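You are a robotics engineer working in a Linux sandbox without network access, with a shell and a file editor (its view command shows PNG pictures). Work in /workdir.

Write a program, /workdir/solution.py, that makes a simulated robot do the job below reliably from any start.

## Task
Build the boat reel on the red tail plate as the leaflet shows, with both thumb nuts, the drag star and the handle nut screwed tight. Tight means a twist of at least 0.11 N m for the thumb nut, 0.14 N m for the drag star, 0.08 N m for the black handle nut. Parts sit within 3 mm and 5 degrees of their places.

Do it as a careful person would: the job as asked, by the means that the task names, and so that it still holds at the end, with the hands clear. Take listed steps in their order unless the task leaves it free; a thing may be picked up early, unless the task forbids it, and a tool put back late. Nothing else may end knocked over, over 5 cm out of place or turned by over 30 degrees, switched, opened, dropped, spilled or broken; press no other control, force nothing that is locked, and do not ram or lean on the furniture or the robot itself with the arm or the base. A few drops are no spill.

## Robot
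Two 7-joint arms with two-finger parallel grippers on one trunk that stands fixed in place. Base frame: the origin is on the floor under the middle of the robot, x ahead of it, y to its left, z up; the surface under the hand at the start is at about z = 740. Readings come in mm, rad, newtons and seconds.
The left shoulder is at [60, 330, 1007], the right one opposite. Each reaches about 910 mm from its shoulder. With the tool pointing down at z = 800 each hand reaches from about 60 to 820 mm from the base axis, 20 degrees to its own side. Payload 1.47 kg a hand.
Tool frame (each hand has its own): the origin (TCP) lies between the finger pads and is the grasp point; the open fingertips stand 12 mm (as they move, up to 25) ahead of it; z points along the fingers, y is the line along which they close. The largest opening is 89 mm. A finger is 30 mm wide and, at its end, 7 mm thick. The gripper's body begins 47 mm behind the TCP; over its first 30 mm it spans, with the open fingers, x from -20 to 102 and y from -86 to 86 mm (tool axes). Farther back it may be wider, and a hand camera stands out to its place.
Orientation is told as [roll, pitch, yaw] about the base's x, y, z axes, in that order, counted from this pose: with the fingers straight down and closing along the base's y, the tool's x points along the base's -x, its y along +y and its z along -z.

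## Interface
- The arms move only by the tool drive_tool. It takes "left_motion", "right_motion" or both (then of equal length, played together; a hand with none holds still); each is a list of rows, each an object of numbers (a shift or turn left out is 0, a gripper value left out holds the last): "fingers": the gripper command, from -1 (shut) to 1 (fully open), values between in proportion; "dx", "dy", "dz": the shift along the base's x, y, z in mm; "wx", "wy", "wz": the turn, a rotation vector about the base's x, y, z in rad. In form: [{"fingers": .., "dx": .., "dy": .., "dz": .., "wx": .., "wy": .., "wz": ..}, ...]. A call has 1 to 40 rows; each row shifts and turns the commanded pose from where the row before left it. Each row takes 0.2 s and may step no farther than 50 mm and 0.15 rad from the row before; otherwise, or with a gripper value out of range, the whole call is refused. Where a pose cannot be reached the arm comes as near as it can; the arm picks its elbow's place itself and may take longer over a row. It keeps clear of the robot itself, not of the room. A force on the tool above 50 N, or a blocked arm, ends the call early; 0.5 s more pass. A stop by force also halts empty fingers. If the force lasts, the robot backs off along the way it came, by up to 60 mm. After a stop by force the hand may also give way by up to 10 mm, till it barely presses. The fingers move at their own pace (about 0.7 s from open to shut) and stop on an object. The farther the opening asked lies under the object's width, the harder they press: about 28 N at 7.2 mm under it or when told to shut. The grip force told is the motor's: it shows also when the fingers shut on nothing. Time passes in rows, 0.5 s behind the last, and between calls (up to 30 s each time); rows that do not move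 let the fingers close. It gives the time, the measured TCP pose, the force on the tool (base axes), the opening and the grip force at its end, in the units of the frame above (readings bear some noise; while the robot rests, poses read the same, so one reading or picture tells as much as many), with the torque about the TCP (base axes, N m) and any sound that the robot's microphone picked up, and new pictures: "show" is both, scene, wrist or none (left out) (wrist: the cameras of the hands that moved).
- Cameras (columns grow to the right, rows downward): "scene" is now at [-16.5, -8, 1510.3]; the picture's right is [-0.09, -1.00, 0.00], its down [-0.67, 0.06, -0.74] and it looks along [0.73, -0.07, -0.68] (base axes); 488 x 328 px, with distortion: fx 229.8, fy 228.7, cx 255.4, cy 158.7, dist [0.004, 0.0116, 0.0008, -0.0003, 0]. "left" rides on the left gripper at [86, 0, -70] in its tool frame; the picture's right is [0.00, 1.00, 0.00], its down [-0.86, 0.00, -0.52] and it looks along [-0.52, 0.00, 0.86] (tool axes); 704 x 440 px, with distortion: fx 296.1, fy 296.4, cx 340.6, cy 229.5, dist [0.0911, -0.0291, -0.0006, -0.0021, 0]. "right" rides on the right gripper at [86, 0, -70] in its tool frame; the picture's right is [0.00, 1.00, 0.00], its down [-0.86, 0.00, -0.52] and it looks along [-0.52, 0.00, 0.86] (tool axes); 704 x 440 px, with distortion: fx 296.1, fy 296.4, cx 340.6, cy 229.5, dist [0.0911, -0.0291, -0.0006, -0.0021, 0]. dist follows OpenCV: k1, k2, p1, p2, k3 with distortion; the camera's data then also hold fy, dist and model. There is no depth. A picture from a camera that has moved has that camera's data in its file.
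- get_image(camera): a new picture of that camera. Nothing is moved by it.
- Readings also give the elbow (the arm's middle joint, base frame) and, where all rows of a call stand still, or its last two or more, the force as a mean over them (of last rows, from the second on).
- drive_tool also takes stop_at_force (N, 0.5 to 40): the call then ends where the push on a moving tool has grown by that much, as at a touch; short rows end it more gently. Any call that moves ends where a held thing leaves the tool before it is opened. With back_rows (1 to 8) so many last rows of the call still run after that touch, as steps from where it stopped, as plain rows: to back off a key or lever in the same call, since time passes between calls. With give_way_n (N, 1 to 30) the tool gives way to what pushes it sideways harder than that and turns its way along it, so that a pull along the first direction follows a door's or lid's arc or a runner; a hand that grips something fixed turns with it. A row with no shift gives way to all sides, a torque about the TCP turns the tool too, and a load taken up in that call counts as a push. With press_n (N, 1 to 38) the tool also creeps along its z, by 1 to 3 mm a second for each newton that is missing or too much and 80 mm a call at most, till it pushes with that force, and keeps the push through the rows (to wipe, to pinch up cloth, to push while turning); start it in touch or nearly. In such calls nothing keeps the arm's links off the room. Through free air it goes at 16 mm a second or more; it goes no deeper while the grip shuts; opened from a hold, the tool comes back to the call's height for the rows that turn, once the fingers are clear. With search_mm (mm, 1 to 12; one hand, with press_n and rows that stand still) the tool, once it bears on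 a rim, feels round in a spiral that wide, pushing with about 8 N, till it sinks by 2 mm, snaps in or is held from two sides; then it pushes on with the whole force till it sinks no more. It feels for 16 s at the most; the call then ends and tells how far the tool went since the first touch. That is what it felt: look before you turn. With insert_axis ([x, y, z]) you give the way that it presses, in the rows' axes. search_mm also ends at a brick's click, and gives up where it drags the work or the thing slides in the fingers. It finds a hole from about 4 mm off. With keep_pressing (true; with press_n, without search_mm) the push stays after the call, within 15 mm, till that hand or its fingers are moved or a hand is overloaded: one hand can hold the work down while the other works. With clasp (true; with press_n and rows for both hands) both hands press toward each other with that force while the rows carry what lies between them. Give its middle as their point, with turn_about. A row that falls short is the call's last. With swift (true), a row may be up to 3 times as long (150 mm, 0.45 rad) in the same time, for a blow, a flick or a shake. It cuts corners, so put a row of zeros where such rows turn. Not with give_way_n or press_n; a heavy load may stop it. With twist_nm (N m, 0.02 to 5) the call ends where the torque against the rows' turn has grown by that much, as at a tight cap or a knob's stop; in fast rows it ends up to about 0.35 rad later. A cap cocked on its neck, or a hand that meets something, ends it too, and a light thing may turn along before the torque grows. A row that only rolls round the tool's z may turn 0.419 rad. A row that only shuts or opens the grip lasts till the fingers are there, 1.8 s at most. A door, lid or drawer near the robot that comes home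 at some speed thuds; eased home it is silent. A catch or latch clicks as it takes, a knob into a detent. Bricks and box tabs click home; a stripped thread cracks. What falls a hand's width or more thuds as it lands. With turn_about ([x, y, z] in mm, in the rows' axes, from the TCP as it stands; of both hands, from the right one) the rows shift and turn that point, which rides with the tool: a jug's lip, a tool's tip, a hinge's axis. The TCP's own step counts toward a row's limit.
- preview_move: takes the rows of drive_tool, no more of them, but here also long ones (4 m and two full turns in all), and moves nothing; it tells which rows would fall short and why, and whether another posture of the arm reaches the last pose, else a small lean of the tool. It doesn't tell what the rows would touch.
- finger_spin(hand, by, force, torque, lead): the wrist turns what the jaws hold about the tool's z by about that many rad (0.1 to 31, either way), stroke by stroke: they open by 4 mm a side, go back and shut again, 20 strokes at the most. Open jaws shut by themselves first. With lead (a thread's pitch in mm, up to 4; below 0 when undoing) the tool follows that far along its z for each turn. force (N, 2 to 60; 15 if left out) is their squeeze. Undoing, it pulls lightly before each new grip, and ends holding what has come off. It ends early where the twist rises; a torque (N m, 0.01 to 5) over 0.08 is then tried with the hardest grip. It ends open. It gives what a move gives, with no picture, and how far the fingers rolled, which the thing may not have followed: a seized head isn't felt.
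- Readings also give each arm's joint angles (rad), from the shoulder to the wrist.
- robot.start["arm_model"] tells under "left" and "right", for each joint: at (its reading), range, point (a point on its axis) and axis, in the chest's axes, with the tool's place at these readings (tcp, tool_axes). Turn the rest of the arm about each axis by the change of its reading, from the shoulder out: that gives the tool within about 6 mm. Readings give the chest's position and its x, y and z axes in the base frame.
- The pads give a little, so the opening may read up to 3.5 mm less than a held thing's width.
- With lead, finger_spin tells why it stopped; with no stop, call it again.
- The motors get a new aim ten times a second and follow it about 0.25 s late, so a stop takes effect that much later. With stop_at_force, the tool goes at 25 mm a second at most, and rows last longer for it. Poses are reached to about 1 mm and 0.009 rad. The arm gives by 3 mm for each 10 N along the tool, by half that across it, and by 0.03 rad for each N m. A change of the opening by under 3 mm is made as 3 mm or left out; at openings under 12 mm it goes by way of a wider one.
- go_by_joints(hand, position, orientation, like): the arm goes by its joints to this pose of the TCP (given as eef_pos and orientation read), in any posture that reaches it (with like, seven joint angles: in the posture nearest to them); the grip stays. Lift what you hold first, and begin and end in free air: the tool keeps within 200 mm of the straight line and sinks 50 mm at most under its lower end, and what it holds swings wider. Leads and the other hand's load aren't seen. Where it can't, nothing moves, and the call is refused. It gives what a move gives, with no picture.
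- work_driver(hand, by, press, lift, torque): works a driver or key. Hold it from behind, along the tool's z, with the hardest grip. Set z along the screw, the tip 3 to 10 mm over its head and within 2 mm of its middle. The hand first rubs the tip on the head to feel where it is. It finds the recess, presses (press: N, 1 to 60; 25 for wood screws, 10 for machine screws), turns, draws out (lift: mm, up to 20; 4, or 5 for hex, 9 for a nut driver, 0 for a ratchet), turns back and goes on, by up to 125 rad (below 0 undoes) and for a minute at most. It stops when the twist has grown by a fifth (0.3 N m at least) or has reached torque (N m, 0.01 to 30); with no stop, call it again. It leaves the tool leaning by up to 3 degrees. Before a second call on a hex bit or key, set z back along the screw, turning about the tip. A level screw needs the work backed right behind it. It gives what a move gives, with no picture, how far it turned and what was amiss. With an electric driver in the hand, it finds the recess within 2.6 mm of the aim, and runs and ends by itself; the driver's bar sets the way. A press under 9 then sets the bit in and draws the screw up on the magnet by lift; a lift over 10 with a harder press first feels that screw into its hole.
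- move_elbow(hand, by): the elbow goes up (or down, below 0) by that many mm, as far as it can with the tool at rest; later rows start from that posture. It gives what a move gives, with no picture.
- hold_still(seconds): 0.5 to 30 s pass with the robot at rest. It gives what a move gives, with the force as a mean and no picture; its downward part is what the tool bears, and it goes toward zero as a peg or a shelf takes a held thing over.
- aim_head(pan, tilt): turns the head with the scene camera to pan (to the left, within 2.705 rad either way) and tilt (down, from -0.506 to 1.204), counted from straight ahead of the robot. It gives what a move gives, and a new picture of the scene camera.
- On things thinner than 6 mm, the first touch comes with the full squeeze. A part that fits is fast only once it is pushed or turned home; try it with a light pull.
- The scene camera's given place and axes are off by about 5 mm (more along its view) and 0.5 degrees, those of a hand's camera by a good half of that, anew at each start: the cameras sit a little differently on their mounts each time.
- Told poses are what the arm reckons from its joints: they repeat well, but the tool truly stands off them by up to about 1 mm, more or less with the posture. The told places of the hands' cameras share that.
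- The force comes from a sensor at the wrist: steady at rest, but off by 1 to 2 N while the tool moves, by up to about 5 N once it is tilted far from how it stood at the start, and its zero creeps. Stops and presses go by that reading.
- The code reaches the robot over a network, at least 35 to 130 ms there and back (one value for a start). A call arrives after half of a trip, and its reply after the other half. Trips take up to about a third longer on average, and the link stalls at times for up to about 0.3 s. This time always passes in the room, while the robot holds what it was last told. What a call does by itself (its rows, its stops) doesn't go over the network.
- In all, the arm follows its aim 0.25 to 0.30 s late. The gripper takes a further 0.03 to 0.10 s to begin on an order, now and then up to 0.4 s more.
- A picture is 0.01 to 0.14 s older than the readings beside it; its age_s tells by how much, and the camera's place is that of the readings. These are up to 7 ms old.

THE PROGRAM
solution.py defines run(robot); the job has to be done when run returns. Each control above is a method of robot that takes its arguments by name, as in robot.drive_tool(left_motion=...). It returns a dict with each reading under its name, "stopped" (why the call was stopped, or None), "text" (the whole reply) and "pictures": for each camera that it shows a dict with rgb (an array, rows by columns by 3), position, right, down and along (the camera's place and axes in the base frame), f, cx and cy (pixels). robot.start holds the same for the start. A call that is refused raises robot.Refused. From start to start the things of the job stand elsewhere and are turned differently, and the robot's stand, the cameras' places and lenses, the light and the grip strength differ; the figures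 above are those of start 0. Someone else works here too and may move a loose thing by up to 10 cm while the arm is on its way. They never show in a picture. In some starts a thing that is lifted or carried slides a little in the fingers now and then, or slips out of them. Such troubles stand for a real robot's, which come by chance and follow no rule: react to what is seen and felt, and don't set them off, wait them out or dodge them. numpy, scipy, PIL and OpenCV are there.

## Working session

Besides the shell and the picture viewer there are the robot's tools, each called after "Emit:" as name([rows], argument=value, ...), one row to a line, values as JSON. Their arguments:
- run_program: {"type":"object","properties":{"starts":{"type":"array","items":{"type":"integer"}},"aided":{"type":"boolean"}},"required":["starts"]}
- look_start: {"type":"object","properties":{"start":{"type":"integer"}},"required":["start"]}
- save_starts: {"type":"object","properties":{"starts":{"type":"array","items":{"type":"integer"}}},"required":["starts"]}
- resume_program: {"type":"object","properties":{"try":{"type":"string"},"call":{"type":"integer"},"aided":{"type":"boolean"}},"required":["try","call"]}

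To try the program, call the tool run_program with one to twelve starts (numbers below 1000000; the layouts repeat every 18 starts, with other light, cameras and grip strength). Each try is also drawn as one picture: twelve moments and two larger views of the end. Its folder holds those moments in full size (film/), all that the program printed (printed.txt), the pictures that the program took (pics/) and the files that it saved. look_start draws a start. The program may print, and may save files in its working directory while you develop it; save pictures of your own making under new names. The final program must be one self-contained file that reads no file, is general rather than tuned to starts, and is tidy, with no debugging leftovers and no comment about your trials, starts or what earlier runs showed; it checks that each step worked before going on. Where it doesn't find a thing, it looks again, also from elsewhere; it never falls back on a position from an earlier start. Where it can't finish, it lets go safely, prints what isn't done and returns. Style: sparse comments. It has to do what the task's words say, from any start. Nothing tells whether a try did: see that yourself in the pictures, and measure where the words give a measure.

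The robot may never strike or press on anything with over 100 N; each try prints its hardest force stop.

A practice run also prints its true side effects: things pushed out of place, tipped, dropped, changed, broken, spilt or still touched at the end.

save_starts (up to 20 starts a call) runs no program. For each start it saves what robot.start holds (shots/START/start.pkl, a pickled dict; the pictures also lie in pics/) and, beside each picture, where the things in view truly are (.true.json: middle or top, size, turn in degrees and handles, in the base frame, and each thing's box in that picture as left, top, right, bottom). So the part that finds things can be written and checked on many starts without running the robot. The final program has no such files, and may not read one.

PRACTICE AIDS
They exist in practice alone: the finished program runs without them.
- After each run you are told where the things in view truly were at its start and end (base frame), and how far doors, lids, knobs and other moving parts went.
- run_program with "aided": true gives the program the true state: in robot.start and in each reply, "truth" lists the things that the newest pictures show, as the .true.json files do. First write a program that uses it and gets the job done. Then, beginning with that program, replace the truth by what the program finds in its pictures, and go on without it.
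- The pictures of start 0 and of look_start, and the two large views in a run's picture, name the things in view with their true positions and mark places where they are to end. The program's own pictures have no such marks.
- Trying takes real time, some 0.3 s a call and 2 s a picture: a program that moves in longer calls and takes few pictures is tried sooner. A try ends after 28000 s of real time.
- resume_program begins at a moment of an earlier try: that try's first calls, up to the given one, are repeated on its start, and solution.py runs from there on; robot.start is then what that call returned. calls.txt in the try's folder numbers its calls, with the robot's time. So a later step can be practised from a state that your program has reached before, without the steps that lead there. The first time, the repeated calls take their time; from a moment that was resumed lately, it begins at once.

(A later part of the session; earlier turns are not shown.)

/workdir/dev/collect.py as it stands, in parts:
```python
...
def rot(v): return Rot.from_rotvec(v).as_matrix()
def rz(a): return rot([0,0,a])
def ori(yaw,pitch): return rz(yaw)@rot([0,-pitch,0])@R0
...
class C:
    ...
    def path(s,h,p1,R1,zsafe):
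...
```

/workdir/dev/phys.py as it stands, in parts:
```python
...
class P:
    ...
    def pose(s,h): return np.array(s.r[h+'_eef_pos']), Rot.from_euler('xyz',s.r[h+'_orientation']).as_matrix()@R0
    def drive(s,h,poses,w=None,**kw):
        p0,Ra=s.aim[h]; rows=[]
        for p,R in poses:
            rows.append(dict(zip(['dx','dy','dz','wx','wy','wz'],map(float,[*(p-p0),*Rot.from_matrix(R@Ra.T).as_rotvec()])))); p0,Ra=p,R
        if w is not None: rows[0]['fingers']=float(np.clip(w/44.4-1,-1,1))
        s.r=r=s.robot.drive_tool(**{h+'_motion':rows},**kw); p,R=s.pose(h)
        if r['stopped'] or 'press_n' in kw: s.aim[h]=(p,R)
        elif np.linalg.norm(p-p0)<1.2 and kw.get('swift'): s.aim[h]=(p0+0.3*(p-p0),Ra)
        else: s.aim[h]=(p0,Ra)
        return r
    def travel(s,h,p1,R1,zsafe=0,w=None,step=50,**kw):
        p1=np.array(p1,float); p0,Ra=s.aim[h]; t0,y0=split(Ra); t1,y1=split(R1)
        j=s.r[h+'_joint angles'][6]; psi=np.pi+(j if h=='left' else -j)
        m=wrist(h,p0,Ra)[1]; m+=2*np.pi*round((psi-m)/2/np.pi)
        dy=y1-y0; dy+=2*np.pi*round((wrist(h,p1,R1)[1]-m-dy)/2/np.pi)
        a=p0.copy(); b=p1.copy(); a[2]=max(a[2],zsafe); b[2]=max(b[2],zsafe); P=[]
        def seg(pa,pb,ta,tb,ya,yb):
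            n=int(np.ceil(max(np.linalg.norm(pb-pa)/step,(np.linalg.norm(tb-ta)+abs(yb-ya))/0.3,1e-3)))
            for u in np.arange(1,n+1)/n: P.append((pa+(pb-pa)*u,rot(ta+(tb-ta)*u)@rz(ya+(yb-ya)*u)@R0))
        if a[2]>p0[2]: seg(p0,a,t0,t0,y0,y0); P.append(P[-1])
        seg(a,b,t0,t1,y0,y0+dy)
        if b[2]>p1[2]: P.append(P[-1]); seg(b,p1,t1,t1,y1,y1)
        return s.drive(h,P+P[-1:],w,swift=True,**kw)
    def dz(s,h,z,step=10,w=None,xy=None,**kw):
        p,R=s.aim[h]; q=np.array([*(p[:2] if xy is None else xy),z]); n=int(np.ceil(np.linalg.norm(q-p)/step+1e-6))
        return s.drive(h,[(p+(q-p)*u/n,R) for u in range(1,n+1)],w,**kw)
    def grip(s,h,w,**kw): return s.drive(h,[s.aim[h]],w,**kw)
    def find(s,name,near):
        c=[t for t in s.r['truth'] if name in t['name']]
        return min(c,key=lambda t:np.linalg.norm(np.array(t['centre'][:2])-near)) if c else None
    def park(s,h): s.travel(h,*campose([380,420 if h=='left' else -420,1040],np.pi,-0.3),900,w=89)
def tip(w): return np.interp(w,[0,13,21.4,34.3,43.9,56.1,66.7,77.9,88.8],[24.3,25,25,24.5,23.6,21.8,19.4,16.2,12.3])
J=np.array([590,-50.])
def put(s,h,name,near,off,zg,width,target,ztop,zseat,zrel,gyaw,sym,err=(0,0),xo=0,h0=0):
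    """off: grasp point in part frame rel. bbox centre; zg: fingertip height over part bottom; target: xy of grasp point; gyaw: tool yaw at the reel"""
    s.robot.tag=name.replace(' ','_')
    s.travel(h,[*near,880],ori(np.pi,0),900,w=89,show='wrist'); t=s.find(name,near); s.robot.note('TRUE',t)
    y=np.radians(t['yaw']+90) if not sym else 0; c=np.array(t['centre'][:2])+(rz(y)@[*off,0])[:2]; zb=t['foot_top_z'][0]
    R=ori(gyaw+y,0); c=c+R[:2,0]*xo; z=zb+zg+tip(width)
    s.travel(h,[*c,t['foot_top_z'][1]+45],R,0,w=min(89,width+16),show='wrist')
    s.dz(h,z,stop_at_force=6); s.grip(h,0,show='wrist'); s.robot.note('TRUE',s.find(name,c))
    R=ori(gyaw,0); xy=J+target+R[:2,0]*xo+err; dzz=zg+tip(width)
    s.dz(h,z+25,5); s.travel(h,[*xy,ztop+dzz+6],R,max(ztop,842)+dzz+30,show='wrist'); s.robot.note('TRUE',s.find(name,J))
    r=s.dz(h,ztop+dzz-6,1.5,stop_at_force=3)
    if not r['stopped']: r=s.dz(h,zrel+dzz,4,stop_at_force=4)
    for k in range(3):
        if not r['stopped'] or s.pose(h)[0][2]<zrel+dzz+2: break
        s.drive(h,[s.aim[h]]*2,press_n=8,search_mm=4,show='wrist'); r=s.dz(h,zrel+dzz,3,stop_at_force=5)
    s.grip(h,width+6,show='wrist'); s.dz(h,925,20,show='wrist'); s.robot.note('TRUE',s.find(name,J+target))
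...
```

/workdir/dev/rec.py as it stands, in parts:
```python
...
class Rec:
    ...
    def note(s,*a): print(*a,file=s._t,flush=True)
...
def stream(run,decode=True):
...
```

```bash
cd /workdir; cat > dev/lg.sh <<'E'
#!/bin/bash
# lg.sh run from to : compact log
sed -n "${2:-1},${3:-9999}p" /workdir/runs/$1/log.txt | sed -E "s/\{'swift': True\}/sw/; s/'stop_at_force'/saf/; s/\"stopped in row ([0-9]+) \((left|right) hand\): the force on the tool changed.*/STOP\1/; s/'size': \[[^]]*\], //; s/'(name|centre|foot_top_z)': //g; s/-?0\.00[0-9]/0/g; s/the (left|right) tool went since the first touch/went/" | cut -c1-${4:-200}
E
chmod +x dev/lg.sh; dev/lg.sh 010_start10 3 200 | grep -v " sw "
```

```text
TRUE {'yellow spool', [443.0, 51.0, 761.0], 'yaw': 59.0, 'tilt': 0, [740.0, 782.0]}
5 12.9 spool  {saf: 6} l[443.1 50.7 795.5|0 0 2.110] F[0.2 0.0 -0.1] M[0.00 0.02 0.00] w73.9 g0 
6 14.5 spool   l[443.2 50.9 795.6|0 0 2.110] F[0.0 0.0 -0.1] M[0.01 0.00 0.00] w57.7 g24 
TRUE {'yellow spool', [443.0, 51.0, 761.0], 'yaw': 59.0, 'tilt': 0, [740.0, 782.0]}
7 16.4 spool   l[443.0 50.8 821.0|0 0 2.112] F[0.1 0.1 -1.3] M[-0.02 0.02 0.00] w57.7 g24 
TRUE {'yellow spool', [590.0, -50.0, 855.0], 'yaw': 59.0, 'tilt': 0, [834.0, 876.0]}
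9 21.8 spool  {saf: 3} l[590.4 -49.8 877.4|0 0 2.112] F[0.2 0.1 -0.9] M[-0.01 0.03 0.00] w57.7 g24 
10 25.4 spool  {saf: 4} l[590.4 -50.1 821.2|0 0 2.110] F[-0.2 -0.1 2.5] M[0.06 0.07 0.01] w57.7 g24 
11 26.5 spool   l[590.1 -49.9 819.4|0 0 2.110] F[-0.2 -0.1 0.1] M[0.01 -0.03 0.01] w63.6 g0 
12 28.3 spool   l[589.5 -50.5 924.7|0 0 2.110] F[0.0 -0.2 -0.3] M[0.03 -0.01 0.00] w63.6 g0 
TRUE {'yellow spool', [590.0, -50.0, 787.0], 'yaw': 59.0, 'tilt': 0, [766.0, 808.0]}
TRUE {'reel foot', [622.0, 140.0, 774.0], 'yaw': -149.0, 'tilt': 0, [752.0, 796.0]}
15 35.0 foot  {saf: 6} l[619.5 138.2 809.8|0 0 0.541] F[0.0 -0.2 0.1] M[0.02 0.00 0.01] w62.7 g0 
16 36.8 foot   l[619.5 138.2 809.8|0 0 0.541] F[0.1 -0.5 0.1] M[0.04 0.00 0.01] w46.8 g24 
TRUE {'reel foot', [622.0, 139.0, 774.0], 'yaw': -149.0, 'tilt': 0, [752.0, 796.0]}
17 38.6 foot   l[619.5 138.3 835.4|0 0 0.541] F[0.3 -0.1 -0.7] M[0.02 0.05 0.01] w46.8 g24 
TRUE {'reel foot', [590.0, -12.0, 844.0], 'yaw': -90.0, 'tilt': 0, [822.0, 866.0]}
19 43.5 foot  {saf: 3} l[590.2 -14.9 868.7|0 0 1.567] F[0.2 0.2 -0.5] M[0.01 0.03 0.00] w46.8 g24 
20 46.5 foot  {saf: 4} l[590.3 -14.7 823.5|0 0 1.567] F[-0.2 0.5 1.7] M[0.02 0.00 0.00] w46.8 g24 
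21 47.6 foot   l[590.2 -14.8 822.3|0 0 1.567] F[0.0 0.1 -0.2] M[-0.01 0.00 0.00] w52.1 g0 
22 49.4 foot   l[589.6 -15.1 926.2|0 0 1.567] F[0.0 0.0 -0.2] M[-0.01 0.00 0.00] w52.1 g0 
TRUE {'reel foot', [590.0, -13.0, 788.0], 'yaw': -90.0, 'tilt': 0, [766.0, 810.0]}
TRUE {'frame pillar', [473.0, 296.0, 762.0], 'yaw': 140.0, 'tilt': 0, [740.0, 784.0]}
25 55.3 pillar  {saf: 6} l[473.0 295.9 796.7|0 0 -3.142] F[0.0 -0.1 -0.2] M[0.01 0.00 0.01] w28.0 g0 
26 56.5 pillar   l[473.0 295.9 796.9|0 0 -3.142] F[0.1 0.0 0.1] M[-0.01 0.02 0.00] w12.0 g23 
TRUE {'frame pillar', [473.0, 296.0, 762.0], 'yaw': 140.0, 'tilt': 1, [740.0, 784.0]}
27 58.2 pillar   l[473.7 296.0 821.6|0 0 -3.140] F[0.0 0.1 -0.3] M[-0.01 0.00 0.00] w0.0 g19 ['stopped in row 6 (left hand): the held thing left the tool; the commanded pose is now the measured one']
TRUE {'frame pillar', [473.0, 296.0, 762.0], 'yaw': 149.0, 'tilt': 0, [740.0, 784.0]}
29 64.3 pillar  {saf: 3} l[550.8 -49.6 892.7|0 0 -3.142] F[0.3 0.1 -0.2] M[-0.01 0.05 0.01] w0.0 g20 
30 66.8 pillar  {saf: 4} l[551.3 -49.5 866.0|0 0 -3.142] F[-0.2 0.0 0.6] M[0.03 -0.01 0.01] w0.0 g18 [STOP10
31 84.1 pillar  {'press_n': 8, 'search_mm': 4} l[552.5 -51.1 865.7|0 0 -3.140] F[-1.7 3.3 8.4] M[0.12 0.03 0.00] w0.0 g20 ['went: [1.0, -1.3, -0.1]']
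32 85.3 pillar  {saf: 5} l[552.4 -50.9 865.8|0 0 -3.140] F[-0.6 0.3 1.0] M[0.01 0.00 0.00] w0.0 g19 [STOP3
33 102.5 pillar  {'press_n': 8, 'search_mm': 4} l[556.2 -54.9 865.7|0 0 -3.138] F[0.4 0.5 9.6] M[0.02 -0.04 0.00] w0.0 g20 ['went: [3.9, -3.9, 0.0]']
34 103.6 pillar  {saf: 5} l[556.2 -54.8 865.8|0 0 -3.138] F[0.4 0.0 1.5] M[0.02 -0.02 0.01] w0.0 g20 [STOP2
35 111.2 pillar  {'press_n': 8, 'search_mm': 4} l[556.9 -57.9 856.9|0 0 -3.142] F[0.2 -1.1 0.3] M[0.03 0.01 0.01] w0.0 g20 ['went: [0.8, -3.2, -9.0]', 'stopped in row 2 (left hand): it sank and bears 
36 112.4 pillar  {saf: 5} l[557.9 -57.9 856.3|0 0 -3.142] F[0.4 -0.3 0.5] M[0.05 0.00 0.01] w0.0 g19 [STOP3
37 113.4 pillar   l[557.1 -58.8 857.6|0 0 -3.142] F[0.3 -2.0 2.2] M[-0.01 -0.03 0.01] w17.9 g0 
38 114.9 pillar   l[557.0 -58.2 924.9|0 0 3.142] F[0.3 -0.3 -0.5] M[0.04 0.04 0.01] w17.9 g0 
TRUE {'frame pillar', [473.0, 296.0, 762.0], 'yaw': 149.0, 'tilt': 0, [740.0, 784.0]}
TRUE {'frame pillar', [498.0, 349.0, 762.0], 'yaw': 126.0, 'tilt': 0, [740.0, 784.0]}
41 121.1 pillar  {saf: 6} l[496.7 348.8 796.9|0 0 3.141] F[-0.3 0.0 -0.1] M[0.00 -0.04 0.01] w27.7 g0 
42 122.2 pillar   l[496.8 348.9 797.1|0 0 -3.142] F[0.0 0.1 0.4] M[0.01 0.00 0.01] w12.0 g24 
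TRUE {'frame pillar', [498.0, 349.0, 762.0], 'yaw': 126.0, 'tilt': 1, [740.0, 784.0]}
43 123.7 pillar   l[496.8 348.4 818.7|0 0 -3.142] F[-0.2 0.0 -0.2] M[0.00 -0.02 0.00] w0.0 g19 ['stopped in row 6 (left hand): the held thing left the tool; the commanded pose is now the measured one'
TRUE {'frame pillar', [473.0, 296.0, 762.0], 'yaw': 149.0, 'tilt': 0, [740.0, 784.0]}
45 129.8 pillar  {saf: 3} l[631.4 -50.7 892.8|0 0 3.142] F[0.2 -0.1 -0.3] M[0.01 0.03 0.01] w0.0 g19 
46 132.2 pillar  {saf: 4} l[631.4 -50.4 865.9|0 0 -3.142] F[-0.3 0.0 0.5] M[0.02 0.01 0.01] w0.0 g19 [STOP10
47 149.5 pillar  {'press_n': 8, 'search_mm': 4} l[634.7 -50.8 866.0|0 0 -3.142] F[-2.4 1.1 7.9] M[0.01 0.05 0.00] w0.0 g20 ['went: [2.7, -0.3, 0.1]']
48 150.7 pillar  {saf: 5} l[635.4 -51.0 865.9|0 0 -3.142] F[-0.1 0.2 0.1] M[-0.03 -0.02 0.01] w0.0 g20 [STOP3
49 167.9 pillar  {'press_n': 8, 'search_mm': 4} l[633.6 -53.0 865.9|0 0.010 -3.138] F[2.9 2.5 7.9] M[0.05 -0.07 -0.01] w0.0 g20 ['went: [-1.8, -2.4, 0.0]']
50 169.0 pillar  {saf: 5} l[633.4 -53.0 866.0|0 0.010 -3.138] F[-0.3 0.4 0.9] M[-0.01 0.02 0.01] w0.0 g20 [STOP3
51 186.3 pillar  {'press_n': 8, 'search_mm': 4} l[636.6 -55.1 866.9|0 0.016 -3.134] F[-0.3 3.9 8.1] M[0.14 0.06 -0.02] w0.0 g20 ['went: [2.9, -1.9, 1.0]']
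52 187.6 pillar  {saf: 5} l[637.2 -55.4 866.3|0 0.019 -3.134] F[0.3 0.3 0.4] M[-0.04 0.04 0.01] w0.0 g19 [STOP4
53 188.6 pillar   l[637.3 -55.3 866.5|0 0.019 -3.133] F[0.2 0.0 -0.1] M[0.00 0.02 0.01] w17.9 g0 
54 189.9 pillar   l[637.3 -55.3 924.3|0 0.019 -3.133] F[0.1 0.1 -0.5] M[-0.02 0.02 0.01] w17.9 g0 
TRUE {'frame pillar', [473.0, 296.0, 762.0], 'yaw': 149.0, 'tilt': 0, [740.0, 784.0]}
TRUE {'bridge plate', [656.0, 270.0, 794.0], 'yaw': -90.0, 'tilt': 0, [760.0, 829.0]}
57 198.3 bridge  {saf: 6} l[656.3 248.2 797.5|0 0 1.571] F[0.0 -0.1 0.0] M[0.02 -0.01 0.01] w23.5 g0 
58 199.5 bridge   l[656.2 248.3 797.4|0 0 1.571] F[-0.2 0.2 0.1] M[-0.03 0.02 0.01] w7.6 g24 
TRUE {'bridge plate', [656.0, 270.0, 795.0], 'yaw': -89.0, 'tilt': 0, [760.0, 829.0]}
59 201.4 bridge   l[657.0 247.7 822.6|0 0 1.571] F[0.5 0.1 -1.0] M[-0.04 0.06 0.00] w7.6 g24 
TRUE {'bridge plate', [590.0, -50.0, 883.0], 'yaw': -89.0, 'tilt': 0, [848.0, 917.0]}
61 206.6 bridge  {saf: 3} l[589.9 -72.1 878.9|0 0 1.571] F[-0.2 0.1 -1.2] M[-0.03 -0.03 0.01] w7.6 g24 [STOP7
62 225.8 bridge  {'press_n': 8, 'search_mm': 4} l[590.8 -70.3 846.6|0 0.012 1.560] F[-1.5 -1.0 8.4] M[-0.12 0.13 -0.04] w7.6 g24 ['went: [0.3, 2.1, -0.8]']
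63 226.7 bridge  {saf: 5} l[590.8 -70.4 846.6|0 0.010 1.560] F[-2.0 -0.3 9.9] M[-0.13 0.17 -0.03] w7.6 g24 
64 228.5 bridge   l[590.8 -70.3 846.6|0 0.012 1.560] F[0.1 0.0 0.3] M[0.01 0.01 0.00] w14.0 g0 
65 230.2 bridge   l[590.6 -67.9 918.1|0 0 1.552] F[0.3 0.1 -0.3] M[-0.01 0.05 0.01] w14.0 g0 
TRUE {'bridge plate', [591.0, -49.0, 845.0], 'yaw': -89.0, 'tilt': 0, [810.0, 879.0]}
TRUE {'steel pinion', [429.0, 125.0, 746.0], 'yaw': 166.0, 'tilt': 0, [740.0, 752.0]}
68 236.9 pinion  {saf: 6} l[429.1 127.4 764.8|0 -0.014 1.565] F[-0.3 0.4 1.3] M[-0.02 0.01 0.01] w28.8 g0 [STOP4
69 237.9 pinion   l[429.2 127.5 765.0|0 -0.014 1.565] F[0.3 0.3 0.7] M[-0.03 -0.01 0.01] w13.2 g24 
TRUE {'steel pinion', [429.0, 125.0, 746.0], 'yaw': 166.0, 'tilt': 0, [740.0, 752.0]}
70 239.8 pinion   l[428.3 127.5 791.8|0 -0.014 1.565] F[-0.1 0.2 -0.2] M[-0.03 -0.01 0.00] w13.2 g24 
TRUE {'steel pinion', [590.0, -53.0, 842.0], 'yaw': 167.0, 'tilt': 1, [836.0, 848.0]}
72 245.1 pinion  {saf: 3} l[590.2 -50.1 853.1|0 0 1.574] F[0.1 -0.1 0.4] M[0.01 0.01 0.02] w13.2 g24 [STOP7
73 252.4 pinion  {'press_n': 8, 'search_mm': 4} l[590.2 -54.9 838.9|0 0 1.574] F[-0.4 -0.2 0.8] M[-0.03 0.02 0.02] w13.2 g24 ['went: [-0.8, -4.3, -14.3]', 'stopped in row 2 (left hand): it sank and be
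74 253.3 pinion  {saf: 5} l[590.5 -55.0 838.9|0 0 1.574] F[0.1 -0.3 2.2] M[0.06 0.03 0.02] w13.2 g24 
75 254.3 pinion   l[590.3 -54.9 838.9|0 0 1.574] F[-0.1 0.5 2.9] M[0.04 0.09 0.01] w19.6 g0 
76 255.9 pinion   l[589.9 -55.1 924.8|0 0 1.574] F[-0.1 -0.4 0.1] M[0.06 0.00 0.01] w19.3 g0 
TRUE {'steel pinion', [591.0, -58.0, 820.0], 'yaw': 167.0, 'tilt': 0, [814.0, 826.0]}
TRUE {'brass main gear', [666.0, 404.0, 744.0], 'yaw': -28.0, 'tilt': 0, [740.0, 748.0]}
79 263.0 main_gear  {saf: 6} l[666.4 404.0 766.3|0 0 1.572] F[0.1 0.0 0.0] M[0.01 0.02 0.01] w47.6 g0 
80 264.6 main_gear   l[666.3 403.8 766.3|0 0 1.572] F[0.0 0.0 0.0] M[0.01 -0.01 0.01] w31.9 g24 
TRUE {'brass main gear', [667.0, 404.0, 744.0], 'yaw': -28.0, 'tilt': 0, [740.0, 748.0]}
81 266.4 main_gear   l[666.0 404.1 791.1|0 0 1.572] F[-0.2 -0.1 -0.7] M[0.02 -0.01 0.00] w31.9 g24 
TRUE {'brass main gear', [590.0, -72.0, 887.0], 'yaw': -28.0, 'tilt': 0, [883.0, 891.0]}
83 272.7 main_gear  {saf: 3} l[590.5 -72.0 897.0|0 0 1.569] F[0.1 0.2 -0.3] M[-0.03 0.01 0.01] w31.9 g24 
84 276.2 main_gear  {saf: 4} l[590.5 -72.5 852.2|0 0 1.569] F[-0.6 -0.1 0.4] M[0.01 -0.06 0.01] w31.9 g24 [STOP14
85 285.0 main_gear  {'press_n': 8, 'search_mm': 4} l[588.0 -72.3 851.0|-0.017 0.014 1.569] F[2.1 -1.3 -0.8] M[0.02 -0.01 0.00] w31.9 g24 ['went: [-2.9, 0.6, -0.7]', 'stopped in row 2 (left hand): it s
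86 286.3 main_gear  {saf: 5} l[588.1 -72.4 850.8|-0.021 0.014 1.569] F[1.3 -0.1 0.3] M[0.00 0.02 0.01] w31.9 g24 [STOP4
87 303.5 main_gear  {'press_n': 8, 'search_mm': 4} l[589.5 -73.2 849.9|-0.024 0.018 1.557] F[-2.5 2.7 8.6] M[0.00 0.09 0.01] w31.9 g24 ['went: [1.4, -0.8, -0.7]']
88 304.8 main_gear  {saf: 5} l[589.3 -73.3 848.4|-0.024 0.018 1.558] F[-0.2 0.1 -1.8] M[-0.05 -0.02 0.01] w31.9 g24 [STOP3
89 322.2 main_gear  {'press_n': 8, 'search_mm': 4} l[588.2 -73.7 848.0|-0.039 0.018 1.546] F[-1.9 2.9 9.1] M[0.01 0.08 0.01] w31.9 g24 ['went: [-1.6, 0.0, -0.3]']
90 323.4 main_gear  {saf: 5} l[587.9 -73.8 848.1|-0.040 0.016 1.548] F[0.7 0.5 0.5] M[-0.02 0.01 0.01] w31.9 g24 [STOP3
91 324.4 main_gear   l[587.5 -73.9 848.2|-0.031 0.017 1.548] F[0.1 0.3 -0.1] M[-0.05 0.02 0.01] w38.1 g0 
92 325.9 main_gear   l[586.3 -74.4 923.9|-0.032 0.017 1.546] F[0.3 0.1 -0.3] M[-0.01 0.05 0.01] w38.1 g0 
TRUE {'brass main gear', [589.0, -74.0, 829.0], 'yaw': -33.0, 'tilt': 8, [822.0, 836.0]}
TRUE {'black drag washer', [542.0, -190.0, 760.0], 'yaw': -90.0, 'tilt': 0, [759.0, 762.0]}
96 335.5 washer  {saf: 6} r[542.4 -189.4 782.1|0 0 -1.578] F[-0.4 0.3 -0.5] M[-0.05 -0.07 0.01] w43.1 g0 
97 336.5 washer   r[542.2 -189.5 781.8|0 0 -1.569] F[-0.3 0.3 -0.2] M[-0.05 -0.05 0.01] w26.9 g24 
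TRUE {'black drag washer', [541.0, -190.0, 761.0], 'yaw': -90.0, 'tilt': 0, [759.0, 762.0]}
98 338.4 washer   r[542.4 -189.0 807.1|0 0 -1.569] F[-0.1 0.4 -1.1] M[-0.06 -0.04 0.00] w26.9 g24 
TRUE {'black drag washer', [589.0, -72.0, 885.0], 'yaw': -90.0, 'tilt': 0, [883.0, 887.0]}
100 343.5 washer  {saf: 3} r[590.0 -72.0 893.0|0 0 -1.573] F[-0.2 0.5 -0.5] M[-0.09 -0.04 0.01] w26.9 g24 
101 346.3 washer  {saf: 4} r[590.2 -72.2 859.2|0 0 -1.573] F[-0.1 0.1 0.2] M[-0.07 -0.08 0.01] w26.9 g24 [STOP11
102 363.6 washer  {'press_n': 8, 'search_mm': 4} r[589.7 -71.7 858.7|0 0 -1.576] F[0.4 -0.4 5.8] M[-0.01 -0.05 0.00] w26.9 g24 ['went: [-0.8, 0.6, -0.2]']
103 364.8 washer  {saf: 5} r[589.4 -71.6 859.3|0.012 0 -1.576] F[0.9 -0.2 0.3] M[-0.02 -0.06 0.00] w26.9 g23 [STOP3
104 382.0 washer  {'press_n': 8, 'search_mm': 4} r[588.4 -73.1 859.2|0.014 0 -1.575] F[4.0 3.0 6.0] M[0.06 -0.14 -0.01] w26.9 g24 ['went: [-0.7, -1.0, 0.0]']
105 383.2 washer  {saf: 5} r[588.6 -73.0 859.3|0.017 0 -1.574] F[1.0 0.6 1.1] M[-0.07 -0.06 -0.01] w26.9 g24 [STOP3
106 400.5 washer  {'press_n': 8, 'search_mm': 4} r[586.2 -73.6 859.6|0.035 0.011 -1.585] F[7.7 0.1 7.4] M[0.01 -0.20 -0.02] w26.9 g24 ['went: [-2.7, -0.8, 0.6]']
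107 401.8 washer  {saf: 5} r[587.7 -73.0 859.1|0.040 0.014 -1.583] F[1.7 0.8 1.1] M[-0.05 -0.03 0.01] w26.9 g24 [STOP4
108 402.8 washer   r[587.3 -73.4 858.5|0.040 0.014 -1.583] F[-0.2 0.3 -0.6] M[-0.04 -0.03 0.00] w32.8 g0 
109 404.3 washer   r[587.0 -73.3 924.6|0.040 0.016 -1.583] F[-0.2 0.3 -0.7] M[-0.04 -0.04 0.00] w32.8 g0 
TRUE {'black drag washer', [589.0, -73.0, 834.0], 'yaw': -90.0, 'tilt': 8, [831.0, 838.0]}
TRUE {'brass spacer', [693.0, -330.0, 762.0], 'yaw': -31.0, 'tilt': 0, [752.0, 773.0]}
112 410.8 spacer  {saf: 6} r[692.8 -329.7 784.7|0 0 -1.574] F[0.0 0.3 -0.4] M[-0.05 0.00 0.01] w29.7 g0 
113 411.8 spacer   r[692.7 -329.8 784.8|0 0 -1.574] F[-0.1 0.2 -0.4] M[-0.03 0.01 0.01] w14.3 g24 
TRUE {'brass spacer', [692.0, -330.0, 763.0], 'yaw': -31.0, 'tilt': 0, [752.0, 773.0]}
114 413.7 spacer   r[692.4 -329.9 809.8|0 0 -1.576] F[-0.2 0.2 -0.9] M[-0.04 -0.04 0.00] w14.3 g24 
TRUE {'brass spacer', [589.0, -73.0, 894.0], 'yaw': -31.0, 'tilt': 0, [884.0, 905.0]}
116 419.4 spacer  {saf: 3} r[589.9 -72.0 904.2|0 0 -1.569] F[0.1 0.3 -0.7] M[-0.04 0.01 0.00] w14.3 g24 
117 422.2 spacer  {saf: 4} r[590.3 -71.8 870.0|0 0 -1.569] F[-0.2 0.4 -0.1] M[-0.06 -0.04 0.01] w14.3 g24 [STOP11
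118 439.4 spacer  {'press_n': 8, 'search_mm': 4} r[585.3 -75.7 868.3|0.017 0 -1.578] F[5.7 1.3 6.9] M[-0.07 -0.21 -0.01] w14.3 g24 ['went: [-5.3, -3.7, -0.9]']
119 440.7 spacer  {saf: 5} r[586.8 -74.6 867.8|0.023 0 -1.576] F[1.9 1.5 -0.5] M[-0.02 -0.08 0.00] w14.3 g24 [STOP4
120 458.0 spacer  {'press_n': 8, 'search_mm': 4} r[585.3 -74.8 867.4|0.039 0 -1.578] F[6.0 0.4 6.4] M[-0.06 -0.20 -0.01] w14.3 g24 ['went: [-2.1, -1.0, 0.0]']
121 459.3 spacer  {saf: 5} r[586.7 -73.7 866.7|0.042 0.010 -1.576] F[0.8 0.9 0.2] M[-0.02 -0.02 0.01] w14.3 g24 [STOP4
122 476.6 spacer  {'press_n': 8, 'search_mm': 4} r[587.4 -73.3 865.6|0.049 0 -1.581] F[1.3 1.0 8.2] M[0.02 -0.01 0.02] w14.3 g24 ['went: [-0.7, 0.1, -0.5]']
123 477.7 spacer  {saf: 5} r[587.5 -73.5 865.8|0.049 0 -1.579] F[1.0 1.9 0.8] M[-0.01 -0.07 0.00] w14.3 g24 [STOP3
124 478.7 spacer   r[585.7 -75.2 865.0|0.040 0 -1.581] F[1.4 -0.8 1.0] M[-0.08 -0.05 -0.01] w19.6 g0 
125 480.0 spacer   r[584.4 -73.8 924.3|0.040 0 -1.580] F[-0.2 0.2 -0.6] M[-0.03 -0.04 0.01] w19.3 g0 
TRUE {'brass spacer', [589.0, -73.0, 847.0], 'yaw': -10.0, 'tilt': 3, [836.0, 859.0]}
TRUE {'red side cover', [635.0, -199.0, 767.0], 'yaw': -172.0, 'tilt': 0, [752.0, 782.0]}
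128 485.5 cover  {saf: 6} r[611.1 -203.0 797.0|0 0 -3.007] F[-0.2 0.1 -0.4] M[-0.01 -0.02 0.01] w40.3 g0 
129 486.6 cover   r[611.5 -203.1 798.3|0 0 -3.007] F[0.1 -0.2 2.1] M[-0.10 -0.12 0.01] w24.9 g24 
TRUE {'red side cover', [635.0, -198.0, 767.0], 'yaw': -170.0, 'tilt': 0, [752.0, 782.0]}
130 488.4 cover   r[610.8 -202.8 823.0|0 0 -3.007] F[-0.2 -0.1 -1.1] M[0.01 -0.03 0.00] w24.9 g24 
TRUE {'red side cover', [586.0, -48.0, 898.0], 'yaw': -88.0, 'tilt': 0, [882.0, 913.0]}
132 493.9 cover  {saf: 3} r[588.3 -73.1 916.4|0 0 -1.580] F[-0.3 0.3 -1.0] M[-0.07 -0.05 0.00] w24.9 g24 
133 496.5 cover  {saf: 4} r[588.1 -73.3 888.4|0 0 -1.580] F[-0.2 0.0 -1.1] M[-0.02 -0.03 0.01] w24.9 g24 [STOP10
134 503.7 cover  {'press_n': 8, 'search_mm': 4} r[590.3 -76.4 869.9|0 0.019 -1.585] F[-0.1 0.3 0.4] M[0.01 -0.06 0.02] w24.9 g24 ['went: [1.5, -3.3, -16.8]', 'stopped in row 2 (right hand): it sank an
135 504.9 cover  {saf: 5} r[590.6 -76.6 869.8|0 0.021 -1.585] F[-0.4 -0.1 0.4] M[0.03 -0.03 0.01] w24.9 g24 [STOP3
136 522.1 cover  {'press_n': 8, 'search_mm': 4} r[590.6 -77.0 869.1|0 0.028 -1.583] F[0.1 -1.0 6.6] M[0.12 0.16 0.10] w24.9 g24 ['went: [-0.1, -0.6, -0.2]']
137 523.3 cover  {saf: 5} r[590.4 -76.5 869.4|0 0.022 -1.576] F[1.8 0.5 0.2] M[0.01 -0.04 -0.03] w24.9 g24 [STOP3
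138 540.5 cover  {'press_n': 8, 'search_mm': 4} r[590.6 -77.9 869.4|0 0.024 -1.567] F[0.8 0.5 7.9] M[0.17 0.07 -0.06] w24.9 g24 ['went: [0.1, -1.2, 0.0]']
139 541.7 cover  {saf: 5} r[590.4 -77.7 869.6|0 0.023 -1.560] F[2.2 2.6 1.1] M[-0.01 -0.10 -0.06] w24.9 g23 [STOP3
140 542.7 cover   r[589.4 -78.7 869.4|0 0.014 -1.560] F[-0.3 -0.3 0.4] M[-0.03 -0.05 0.00] w30.0 g0 
141 544.0 cover   r[589.7 -78.2 924.6|0 0.016 -1.559] F[-0.3 0.4 -0.6] M[-0.06 -0.06 0.00] w30.0 g0 
TRUE {'red side cover', [587.0, -50.0, 840.0], 'yaw': -81.0, 'tilt': 0, [825.0, 855.0]}
```

```bash
cd /workdir; grep -c "left the tool" runs/009_start10/log.txt; python - <<'E'
import re
s=open('dev/phys.py').read()
s=s.replace("""        elif np.linalg.norm(p-p0)<1.2 and kw.get('swift'): s.aim[h]=(p0+0.3*(p-p0),Ra)
""","""        elif kw.get('swift'):
            w=Rot.from_matrix(R@Ra.T).as_rotvec(); k=1 if np.linalg.norm(p-p0)>1 or np.linalg.norm(w)>0.007 else 0.3
            s.aim[h]=(p0+k*(p-p0),rot(k*w)@Ra)
""")
s=s.replace("return s.drive(h,P+P[-1:],w,swift=True,**kw)","""r=s.drive(h,P+P[-1:],w,swift=True,**kw)
        if not r['stopped'] and np.linalg.norm(s.aim[h][0]-p1)>0.5: r=s.drive(h,[(p1,R1)]*2,swift=True,**kw)
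        return r""")
a=s.index('def put(')
s=s[:a]+'''def pick(s,h,name,near,off,zg,width,gyaw,sym):
    s.robot.tag=name.replace(' ','_')
    for k in range(5):
        s.travel(h,[*near,880],ori(np.pi,0),905,w=89,show='wrist'); t=s.find(name,near)
        y=np.radians(t['yaw']+90) if not sym else 0; c=np.array(t['centre'][:2])+(rz(y)@[*off,0])[:2]; zb=t['foot_top_z'][0]
        R=ori(gyaw+y,0); z=zb+zg+tip(width)
        s.travel(h,[*c,t['foot_top_z'][1]+45],R,0,w=min(89,width+16),show='wrist')
        s.dz(h,z,stop_at_force=6); s.grip(h,0); dzz=s.pose(h)[0][2]-zb
        if not s.dz(h,z+25,5,show='wrist')['stopped']: return dzz
        s.grip(h,width+16); near=t['centre'][:2]
def put(s,h,name,near,off,zg,width,target,ztop,zrel,gyaw,sym,err=(0,0),release=True):
    dzz=pick(s,h,name,near,off,zg,width,gyaw,sym)
    R=ori(gyaw,0); xy=J+target+err
    s.travel(h,[*xy,ztop+dzz+6],R,max(ztop,842)+dzz+30,show='wrist'); s.robot.note('TRUE',s.find(name,J))
    r=s.dz(h,ztop+dzz-(8 if release else 3),1.5,stop_at_force=5)
    if not release: return dzz
    if r['stopped']: r=s.dz(h,ztop+dzz-8,1,stop_at_force=8)
    if r['stopped']: s.drive(h,[s.aim[h]]*2,press_n=8,search_mm=4,show='wrist')
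    for k in range(2):
        if s.pose(h)[0][2]>zrel+dzz+2: r=s.dz(h,zrel+dzz,4,stop_at_force=6)
    s.grip(h,width+8,show='wrist'); s.dz(h,935,20,show='wrist'); s.robot.note('TRUE',s.find(name,J+target))
def run(robot):
    s=P(robot); pi=np.pi
    s.park('left'); s.park('right')
    put(s,'left','spool',[443,51],(0,0),34,58,(0,0),828,766,pi+np.radians(-59),1)
    put(s,'left','foot',[622,140],(0,-3.1),34,46.6,(0,35),817,766,pi/2,0)
    put(s,'left','pillar',[473,296],(0,0),30,12,(-39,0),842,780,pi,1)
    put(s,'left','pillar',[498,349],(0,0),30,12,(39,0),842,780,pi,1,err=(1.5,0))
    put(s,'left','bridge',[656,270],(0,-22),12,7.5,(0,-22),842,810,pi/2,0)
    put(s,'left','pinion',[429,125],(0,0),2,13.4,(0,0),828,813,pi/2,1)
    put(s,'left','main gear',[666,404],(0,0),1.5,32,(0,-22),879,813,pi/2,1)
    s.park('left')
    put(s,'right','washer',[542,-190],(0,0),-2,27,(0,-22),879,825,-pi/2,1)
    put(s,'right','spacer',[693,-330],(0,0),8,13,(0,-22),879,824,-pi/2,1)
    put(s,'right','cover',[635,-199],(0,-22),23,24,(0,-22),879,813,-pi/2,0)
    dzz=put(s,'right','thumb nut',[560,-346],(0,0),2,18,(-39,0),842,0,pi,1,release=False)
    s.robot.note('dzz',dzz)
    s.robot.get_image(camera='right')
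'''
open('dev/phys.py','w').write(s)
E
```

```text
1
```

Emit:
run_program(starts=[10], aided=true)

```text
start 10: the program ran to its end; ended at 247 s after 120 calls; force stops 0; side effects: boat nut1 is still touched; picture: runs/011_start10/film.png
truly, at the start (base frame, mm): yellow spool middle [443.0, 51.0, 761.0], turned 59.0 degrees; frame pillar middle [498.0, 349.0, 762.0], turned 126.0 degrees; frame pillar middle [473.0, 296.0, 762.0], turned 140.0 degrees; reel foot middle [622.0, 140.0, 774.0], turned -149.0 degrees; bridge plate middle [656.0, 270.0, 794.0], turned -90.0 degrees; steel pinion middle [429.0, 125.0, 746.0], turned 166.0 degrees; brass main gear middle [666.0, 404.0, 744.0], turned -28.0 degrees; black drag washer middle [542.0, -190.0, 760.0], turned -90.0 degrees; brass spacer middle [693.0, -330.0, 762.0], turned -31.0 degrees; red side cover middle [635.0, -199.0, 767.0], turned -172.0 degrees; crank handle middle [645.0, -395.0, 769.0], turned -90.0 degrees; thumb nut middle [560.0, -346.0, 757.0], turned -79.0 degrees; thumb nut middle [582.0, -481.0, 745.0], turned -81.0 degrees; drag star middle [704.0, -461.0, 744.0], turned -14.0 degrees; black handle nut middle [477.0, -237.0, 748.0], turned -173.0 degrees; drive board middle [610.0, -295.0, 751.0], turned -90.0 degrees
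truly, at the end (base frame, mm): yellow spool middle [590.0, -50.0, 787.0], turned 59.0 degrees; frame pillar middle [551.0, -50.0, 788.0], turned 146.0 degrees; reel foot middle [590.0, -13.0, 788.0], turned -90.0 degrees; bridge plate middle [589.0, -50.0, 845.0], turned -91.0 degrees; steel pinion middle [590.0, -50.0, 820.0], turned 166.0 degrees; brass main gear middle [589.0, -73.0, 818.0], turned -28.0 degrees; black drag washer middle [590.0, -73.0, 824.0], turned -87.0 degrees; brass spacer middle [589.0, -73.0, 836.0], turned -31.0 degrees; red side cover middle [590.0, -50.0, 829.0], turned -91.0 degrees; crank handle middle [645.0, -395.0, 769.0], turned -90.0 degrees; thumb nut middle [551.0, -50.0, 843.0], turned -78.0 degrees; drag star middle [704.0, -461.0, 744.0], turned -14.0 degrees; black handle nut middle [477.0, -237.0, 748.0], turned -173.0 degrees; tail plate middle [590.0, -56.0, 797.0], turned -90.0 degrees; reel jig middle [590.0, -50.0, 751.0], turned -90.0 degrees; drive board middle [610.0, -295.0, 751.0], turned -90.0 degrees
```

```bash
cd /workdir; grep "left the tool" runs/009_start10/log.txt | cut -c1-100; dev/lg.sh 011_start10 3 300 150 | grep -E "STOP|went|left the|TRUE|thumb|dzz" | grep -v " sw "
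```

```text
58 172.1 bridge  {'stop_at_force': 4} l[584.1 -107.1 854.9|-0.004 -0.002 1.567] F[0.2 0.2 0.2] M[-0.
TRUE {'yellow spool', [590.0, -50.0, 855.0], 'yaw': 59.0, 'tilt': 0, [834.0, 876.0]}
TRUE {'yellow spool', [590.0, -49.0, 787.0], 'yaw': 59.0, 'tilt': 0, [766.0, 808.0]}
TRUE {'reel foot', [590.0, -13.0, 845.0], 'yaw': -90.0, 'tilt': 0, [823.0, 867.0]}
TRUE {'reel foot', [590.0, -13.0, 788.0], 'yaw': -90.0, 'tilt': 0, [766.0, 810.0]}
TRUE {'frame pillar', [551.0, -51.0, 870.0], 'yaw': 140.0, 'tilt': 1, [848.0, 892.0]}
TRUE {'frame pillar', [551.0, -51.0, 788.0], 'yaw': 146.0, 'tilt': 0, [766.0, 810.0]}
TRUE {'frame pillar', [551.0, -51.0, 788.0], 'yaw': 146.0, 'tilt': 0, [766.0, 810.0]}
TRUE {'frame pillar', [629.0, -51.0, 788.0], 'yaw': 123.0, 'tilt': 0, [766.0, 810.0]}
TRUE {'bridge plate', [590.0, -50.0, 882.0], 'yaw': -90.0, 'tilt': 0, [848.0, 917.0]}
TRUE {'bridge plate', [590.0, -50.0, 845.0], 'yaw': -90.0, 'tilt': 0, [810.0, 879.0]}
TRUE {'steel pinion', [590.0, -51.0, 841.0], 'yaw': 166.0, 'tilt': 0, [835.0, 847.0]}
TRUE {'steel pinion', [591.0, -50.0, 820.0], 'yaw': 166.0, 'tilt': 0, [814.0, 826.0]}
TRUE {'brass main gear', [590.0, -73.0, 889.0], 'yaw': -28.0, 'tilt': 0, [885.0, 893.0]}
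75 160.9 main_gear  {saf: 6} l[589.8 -72.3 839.6|0 0 1.573] F[0.0 -0.1 0.5] M[-0.03 -0.01 0.01] w31.9 g24 [STOP15
TRUE {'brass main gear', [590.0, -73.0, 818.0], 'yaw': -28.0, 'tilt': 0, [814.0, 822.0]}
TRUE {'black drag washer', [590.0, -71.0, 886.0], 'yaw': -89.0, 'tilt': 1, [884.0, 888.0]}
TRUE {'black drag washer', [590.0, -73.0, 824.0], 'yaw': -87.0, 'tilt': 0, [822.0, 825.0]}
TRUE {'brass spacer', [590.0, -72.0, 896.0], 'yaw': -31.0, 'tilt': 0, [885.0, 906.0]}
TRUE {'brass spacer', [590.0, -72.0, 836.0], 'yaw': -31.0, 'tilt': 0, [825.0, 846.0]}
TRUE {'red side cover', [590.0, -49.0, 900.0], 'yaw': -90.0, 'tilt': 0, [884.0, 915.0]}
TRUE {'red side cover', [590.0, -49.0, 829.0], 'yaw': -91.0, 'tilt': 0, [814.0, 844.0]}
115 238.7 thumb_nut  {saf: 6} r[560.1 -346.0 779.1|0 0 3.142] F[-0.2 0.1 -0.5] M[-0.02 -0.04 0.02] w34.4 g0 
116 239.9 thumb_nut   r[560.0 -345.9 779.2|0 0 3.142] F[-0.5 0.4 -0.4] M[-0.04 -0.06 0.02] w17.6 g24 
117 241.7 thumb_nut   r[559.7 -345.9 804.2|0 0 3.142] F[-0.2 0.3 -0.8] M[-0.04 -0.03 0.01] w17.6 g23 
TRUE {'thumb nut', [551.0, -50.0, 853.0], 'yaw': -78.0, 'tilt': 0, [848.0, 858.0]}
119 246.8 thumb_nut  {saf: 5} r[550.6 -49.7 866.0|0 0 -3.141] F[-0.5 0.4 -0.6] M[-0.05 0.00 0.02] w17.6 g24 
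dzz 27.200000000000045
```

```bash
cd /workdir
cat > solution.py <<'E'
import sys; sys.path.insert(0,'/workdir/dev')
from phys import *
def run(robot):
    s=P(robot,120); h='right'; s.robot.tag='nut'
    def look():
        r=s.robot.get_image(camera=h); s.robot.note('TRUE',[t for t in r['truth'] if 'nut' in t['name'] or 'tail' in t['name']])
    s.dz(h,858,1,stop_at_force=4,show='wrist'); look()
    for k in range(8):
        s.r=r=s.robot.finger_spin(hand=h,by=6.28,torque=0.13,lead=1.0); look()
        if k==0: print(r['text'])
        if r['stopped']: break
    print(r['text'])
E
```

```text
(no output)
```

Emit:
resume_program(try="011_start10", call=120, aided=true)

```text
start 10: the program ran to its end; ended at 432 s after 16 calls; force stops 0; side effects: none; picture: runs/012_start10/film.png
truly, at the start (base frame, mm): yellow spool middle [443.0, 51.0, 761.0], turned 59.0 degrees; frame pillar middle [498.0, 349.0, 762.0], turned 126.0 degrees; frame pillar middle [473.0, 296.0, 762.0], turned 140.0 degrees; reel foot middle [622.0, 140.0, 774.0], turned -149.0 degrees; bridge plate middle [656.0, 270.0, 794.0], turned -90.0 degrees; steel pinion middle [429.0, 125.0, 746.0], turned 166.0 degrees; brass main gear middle [666.0, 404.0, 744.0], turned -28.0 degrees; black drag washer middle [542.0, -190.0, 760.0], turned -90.0 degrees; brass spacer middle [693.0, -330.0, 762.0], turned -31.0 degrees; red side cover middle [635.0, -199.0, 767.0], turned -172.0 degrees; crank handle middle [645.0, -395.0, 769.0], turned -90.0 degrees; thumb nut middle [560.0, -346.0, 757.0], turned -79.0 degrees; thumb nut middle [582.0, -481.0, 745.0], turned -81.0 degrees; drag star middle [704.0, -461.0, 744.0], turned -14.0 degrees; black handle nut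 middle [477.0, -237.0, 748.0], turned -173.0 degrees; drive board middle [610.0, -295.0, 751.0], turned -90.0 degrees
truly, at the end (base frame, mm): yellow spool middle [590.0, -49.0, 787.0], turned 59.0 degrees; frame pillar middle [628.0, -50.0, 788.0], turned 124.0 degrees; frame pillar middle [551.0, -50.0, 788.0], turned 146.0 degrees; reel foot middle [589.0, -12.0, 788.0], turned -90.0 degrees; bridge plate middle [589.0, -49.0, 845.0], turned -90.0 degrees; steel pinion middle [589.0, -49.0, 820.0], turned 167.0 degrees; brass main gear middle [589.0, -72.0, 818.0], turned -27.0 degrees; black drag washer middle [589.0, -73.0, 824.0], turned -87.0 degrees; brass spacer middle [589.0, -73.0, 836.0], turned -31.0 degrees; red side cover middle [589.0, -50.0, 829.0], turned -91.0 degrees; thumb nut middle [550.0, -50.0, 839.0], turned -124.0 degrees; drag star middle [704.0, -461.0, 744.0], turned -14.0 degrees; black handle nut middle [477.0, -237.0, 748.0], turned -173.0 degrees; tail plate middle [589.0, -56.0, 797.0], turned -90.0 degrees; reel jig middle [590.0, -50.0, 751.0], turned -90.0 degrees; drive board middle [610.0, -295.0, 751.0], turned -90.0 degrees
t: 275.4
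left_eef_pos: [319.4, 420.5, 948.1]
left_orientation: [-0.002, 0.3, 3.133]
left_wrist_force: [-0.1, -0.2, -0.2]
left_mean force: [0.15, -0.04, -0.23]
left_wrist_torque: [0.04, -0.02, 0.01]
left_gripper_width: 88.8
left_gripper_force: 0.1
left_joint angles: [-0.625, -0.99, 0.194, 2.904, 0.37, 0.979, -0.675]
left_elbow: [-110.0, 194.9, 1211.0]
right_eef_pos: [550.9, -49.9, 865.7]
right_orientation: [0.005, 0.004, -3.139]
right_wrist_force: [-0.4, 0.4, -0.5]
right_mean force: [-0.3, 0.3, -0.56]
right_wrist_torque: [-0.06, -0.07, 0.01]
right_gripper_width: 28.0
right_gripper_force: 0.1
right_joint angles: [-1.721, -0.78, 1.995, 1.738, 0.771, 1.152, 0.038]
right_elbow: [140.9, -118.2, 1200.0]
chest position: [0.1, 0.0, 1007.1]
chest axes: [[1.0, 0.0, 0.0], [0.0, 1.0, 0.0], [0.0, 0.0, 1.0]]
head pan, tilt: [-0.012, 0.89]
fingers rolled: 6.283
strokes: 4
t: 431.8
left_eef_pos: [319.4, 420.5, 948.1]
left_orientation: [-0.002, 0.3, 3.133]
left_wrist_force: [0.6, 0.3, -0.1]
left_mean force: [0.39, 0.17, -0.07]
left_wrist_torque: [-0.04, 0.08, 0.0]
left_gripper_width: 88.8
left_gripper_force: 0.0
left_joint angles: [-0.625, -0.99, 0.192, 2.904, 0.368, 0.979, -0.674]
left_elbow: [-110.0, 194.9, 1211.0]
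right_eef_pos: [551.3, -49.9, 862.9]
right_orientation: [0.003, 0.011, 2.773]
right_wrist_force: [-0.2, 0.3, -0.6]
right_mean force: [-0.1, 0.12, -0.5]
right_wrist_torque: [-0.04, -0.04, 0.0]
right_gripper_width: 28.0
right_gripper_force: 0.1
right_joint angles: [-1.669, -0.895, 1.878, 1.73, 0.902, 1.225, 0.34]
right_elbow: [132.9, -97.0, 1178.0]
chest position: [0.1, 0.0, 1007.1]
chest axes: [[1.0, 0.0, 0.0], [0.0, 1.0, 0.0], [0.0, 0.0, 1.0]]
head pan, tilt: [-0.012, 0.89]
fingers rolled: 1.361
strokes: 2
stopped: the twist at the wrist rose to the torque asked for
```

```bash
cd /workdir; dev/lg.sh 012_start10 1 300 330 | sed -E "s/\{'black handle[^}]*\},?//; s/'tilt': 0, //g"
```

```text
121 248.3 nut  {saf: 4} r[550.7 -49.8 866.1|0 0 -3.141] F[0.1 0.7 -0.3] M[-0.06 -0.03 0.02] w17.6 g24 [STOP4
TRUE [{'thumb nut', [551.0, -50.0, 843.0], 'yaw': -78.0, [839.0, 848.0]}, {'thumb nut', [582.0, -481.0, 745.0], 'size': [18.0, 18.0, 10.0], 'yaw': -81.0, [740.0, 750.0]},  {'tail plate', [590.0
123 275.4 nut finger_spin {'by': 6.28, 'torque': 0.13, 'lead': 1.0} r[550.9 -49.9 865.7|0 0 -3.139] F[-0.4 0.4 -0.5] M[-0.06 -0.07 0.01] w28.0 g0 ['fingers rolled: 6.283', 'strokes: 4']
TRUE [{'thumb nut', [550.0, -50.0, 843.0], 'yaw': -78.0, [838.0, 847.0]}, {'thumb nut', [582.0, -481.0, 745.0], 'size': [18.0, 18.0, 10.0], 'yaw': -81.0, [740.0, 750.0]},  {'tail plate', [589.0
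125 303.1 nut finger_spin {'by': 6.28, 'torque': 0.13, 'lead': 1.0} r[550.5 -50.1 864.9|0 0 -3.140] F[-0.3 0.3 -0.5] M[-0.05 -0.06 0.01] w28.0 g0 ['fingers rolled: 6.283', 'strokes: 4']
TRUE [{'thumb nut', [550.0, -50.0, 842.0], 'yaw': -77.0, [837.0, 847.0]}, {'thumb nut', [582.0, -481.0, 745.0], 'size': [18.0, 18.0, 10.0], 'yaw': -81.0, [740.0, 750.0]},  {'tail plate', [589.0
127 330.5 nut finger_spin {'by': 6.28, 'torque': 0.13, 'lead': 1.0} r[550.8 -50.1 864.8|0 0.012 -3.140] F[-0.4 0.4 -0.6] M[-0.07 -0.07 0.00] w28.0 g0 ['fingers rolled: 6.283', 'strokes: 4']
TRUE [{'thumb nut', [550.0, -50.0, 841.0], 'yaw': -77.0, [836.0, 846.0]}, {'thumb nut', [582.0, -481.0, 745.0], 'size': [18.0, 18.0, 10.0], 'yaw': -81.0, [740.0, 750.0]},  {'tail plate', [589.0
129 358.2 nut finger_spin {'by': 6.28, 'torque': 0.13, 'lead': 1.0} r[550.3 -50.0 864.5|0.010 0.012 -3.135] F[-0.2 0.4 -0.6] M[-0.06 -0.04 0.00] w28.0 g0 ['fingers rolled: 6.283', 'strokes: 4']
TRUE [{'thumb nut', [550.0, -50.0, 840.0], 'yaw': -76.0, [836.0, 845.0]}, {'thumb nut', [582.0, -481.0, 745.0], 'size': [18.0, 18.0, 10.0], 'yaw': -81.0, [740.0, 750.0]},  {'tail plate', [589.0
131 385.9 nut finger_spin {'by': 6.28, 'torque': 0.13, 'lead': 1.0} r[550.6 -49.9 864.2|0 0.014 -3.129] F[-0.1 0.0 -0.6] M[0.00 -0.02 0.00] w28.0 g0 ['fingers rolled: 6.283', 'strokes: 4']
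TRUE [{'thumb nut', [550.0, -50.0, 839.0], 'yaw': -75.0, [835.0, 844.0]}, {'thumb nut', [582.0, -481.0, 745.0], 'size': [18.0, 18.0, 10.0], 'yaw': -81.0, [740.0, 750.0]},  {'tail plate', [589.0
133 413.6 nut finger_spin {'by': 6.28, 'torque': 0.13, 'lead': 1.0} r[550.6 -49.9 863.4|0 0.012 -3.131] F[0.0 0.5 -0.7] M[-0.08 -0.01 0.01] w28.0 g0 ['fingers rolled: 6.283', 'strokes: 4']
TRUE [{'thumb nut', [550.0, -50.0, 839.0], 'yaw': -74.0, [834.0, 843.0]}, {'thumb nut', [582.0, -481.0, 745.0], 'size': [18.0, 18.0, 10.0], 'yaw': -81.0, [740.0, 750.0]},  {'tail plate', [589.0
135 431.8 nut finger_spin {'by': 6.28, 'torque': 0.13, 'lead': 1.0} r[551.3 -49.9 862.9|0 0.011 2.773] F[-0.2 0.3 -0.6] M[-0.04 -0.04 0.00] w28.0 g0 ['fingers rolled: 1.361', 'strokes: 2', 'stopped: the twist at the wrist rose to the torque asked for']
TRUE [{'thumb nut', [550.0, -50.0, 839.0], 'yaw': -124.0, [834.0, 843.0]}, {'thumb nut', [582.0, -481.0, 745.0], 'size': [18.0, 18.0, 10.0], 'yaw': -81.0, [740.0, 750.0]},  {'tail plate', [589.
```

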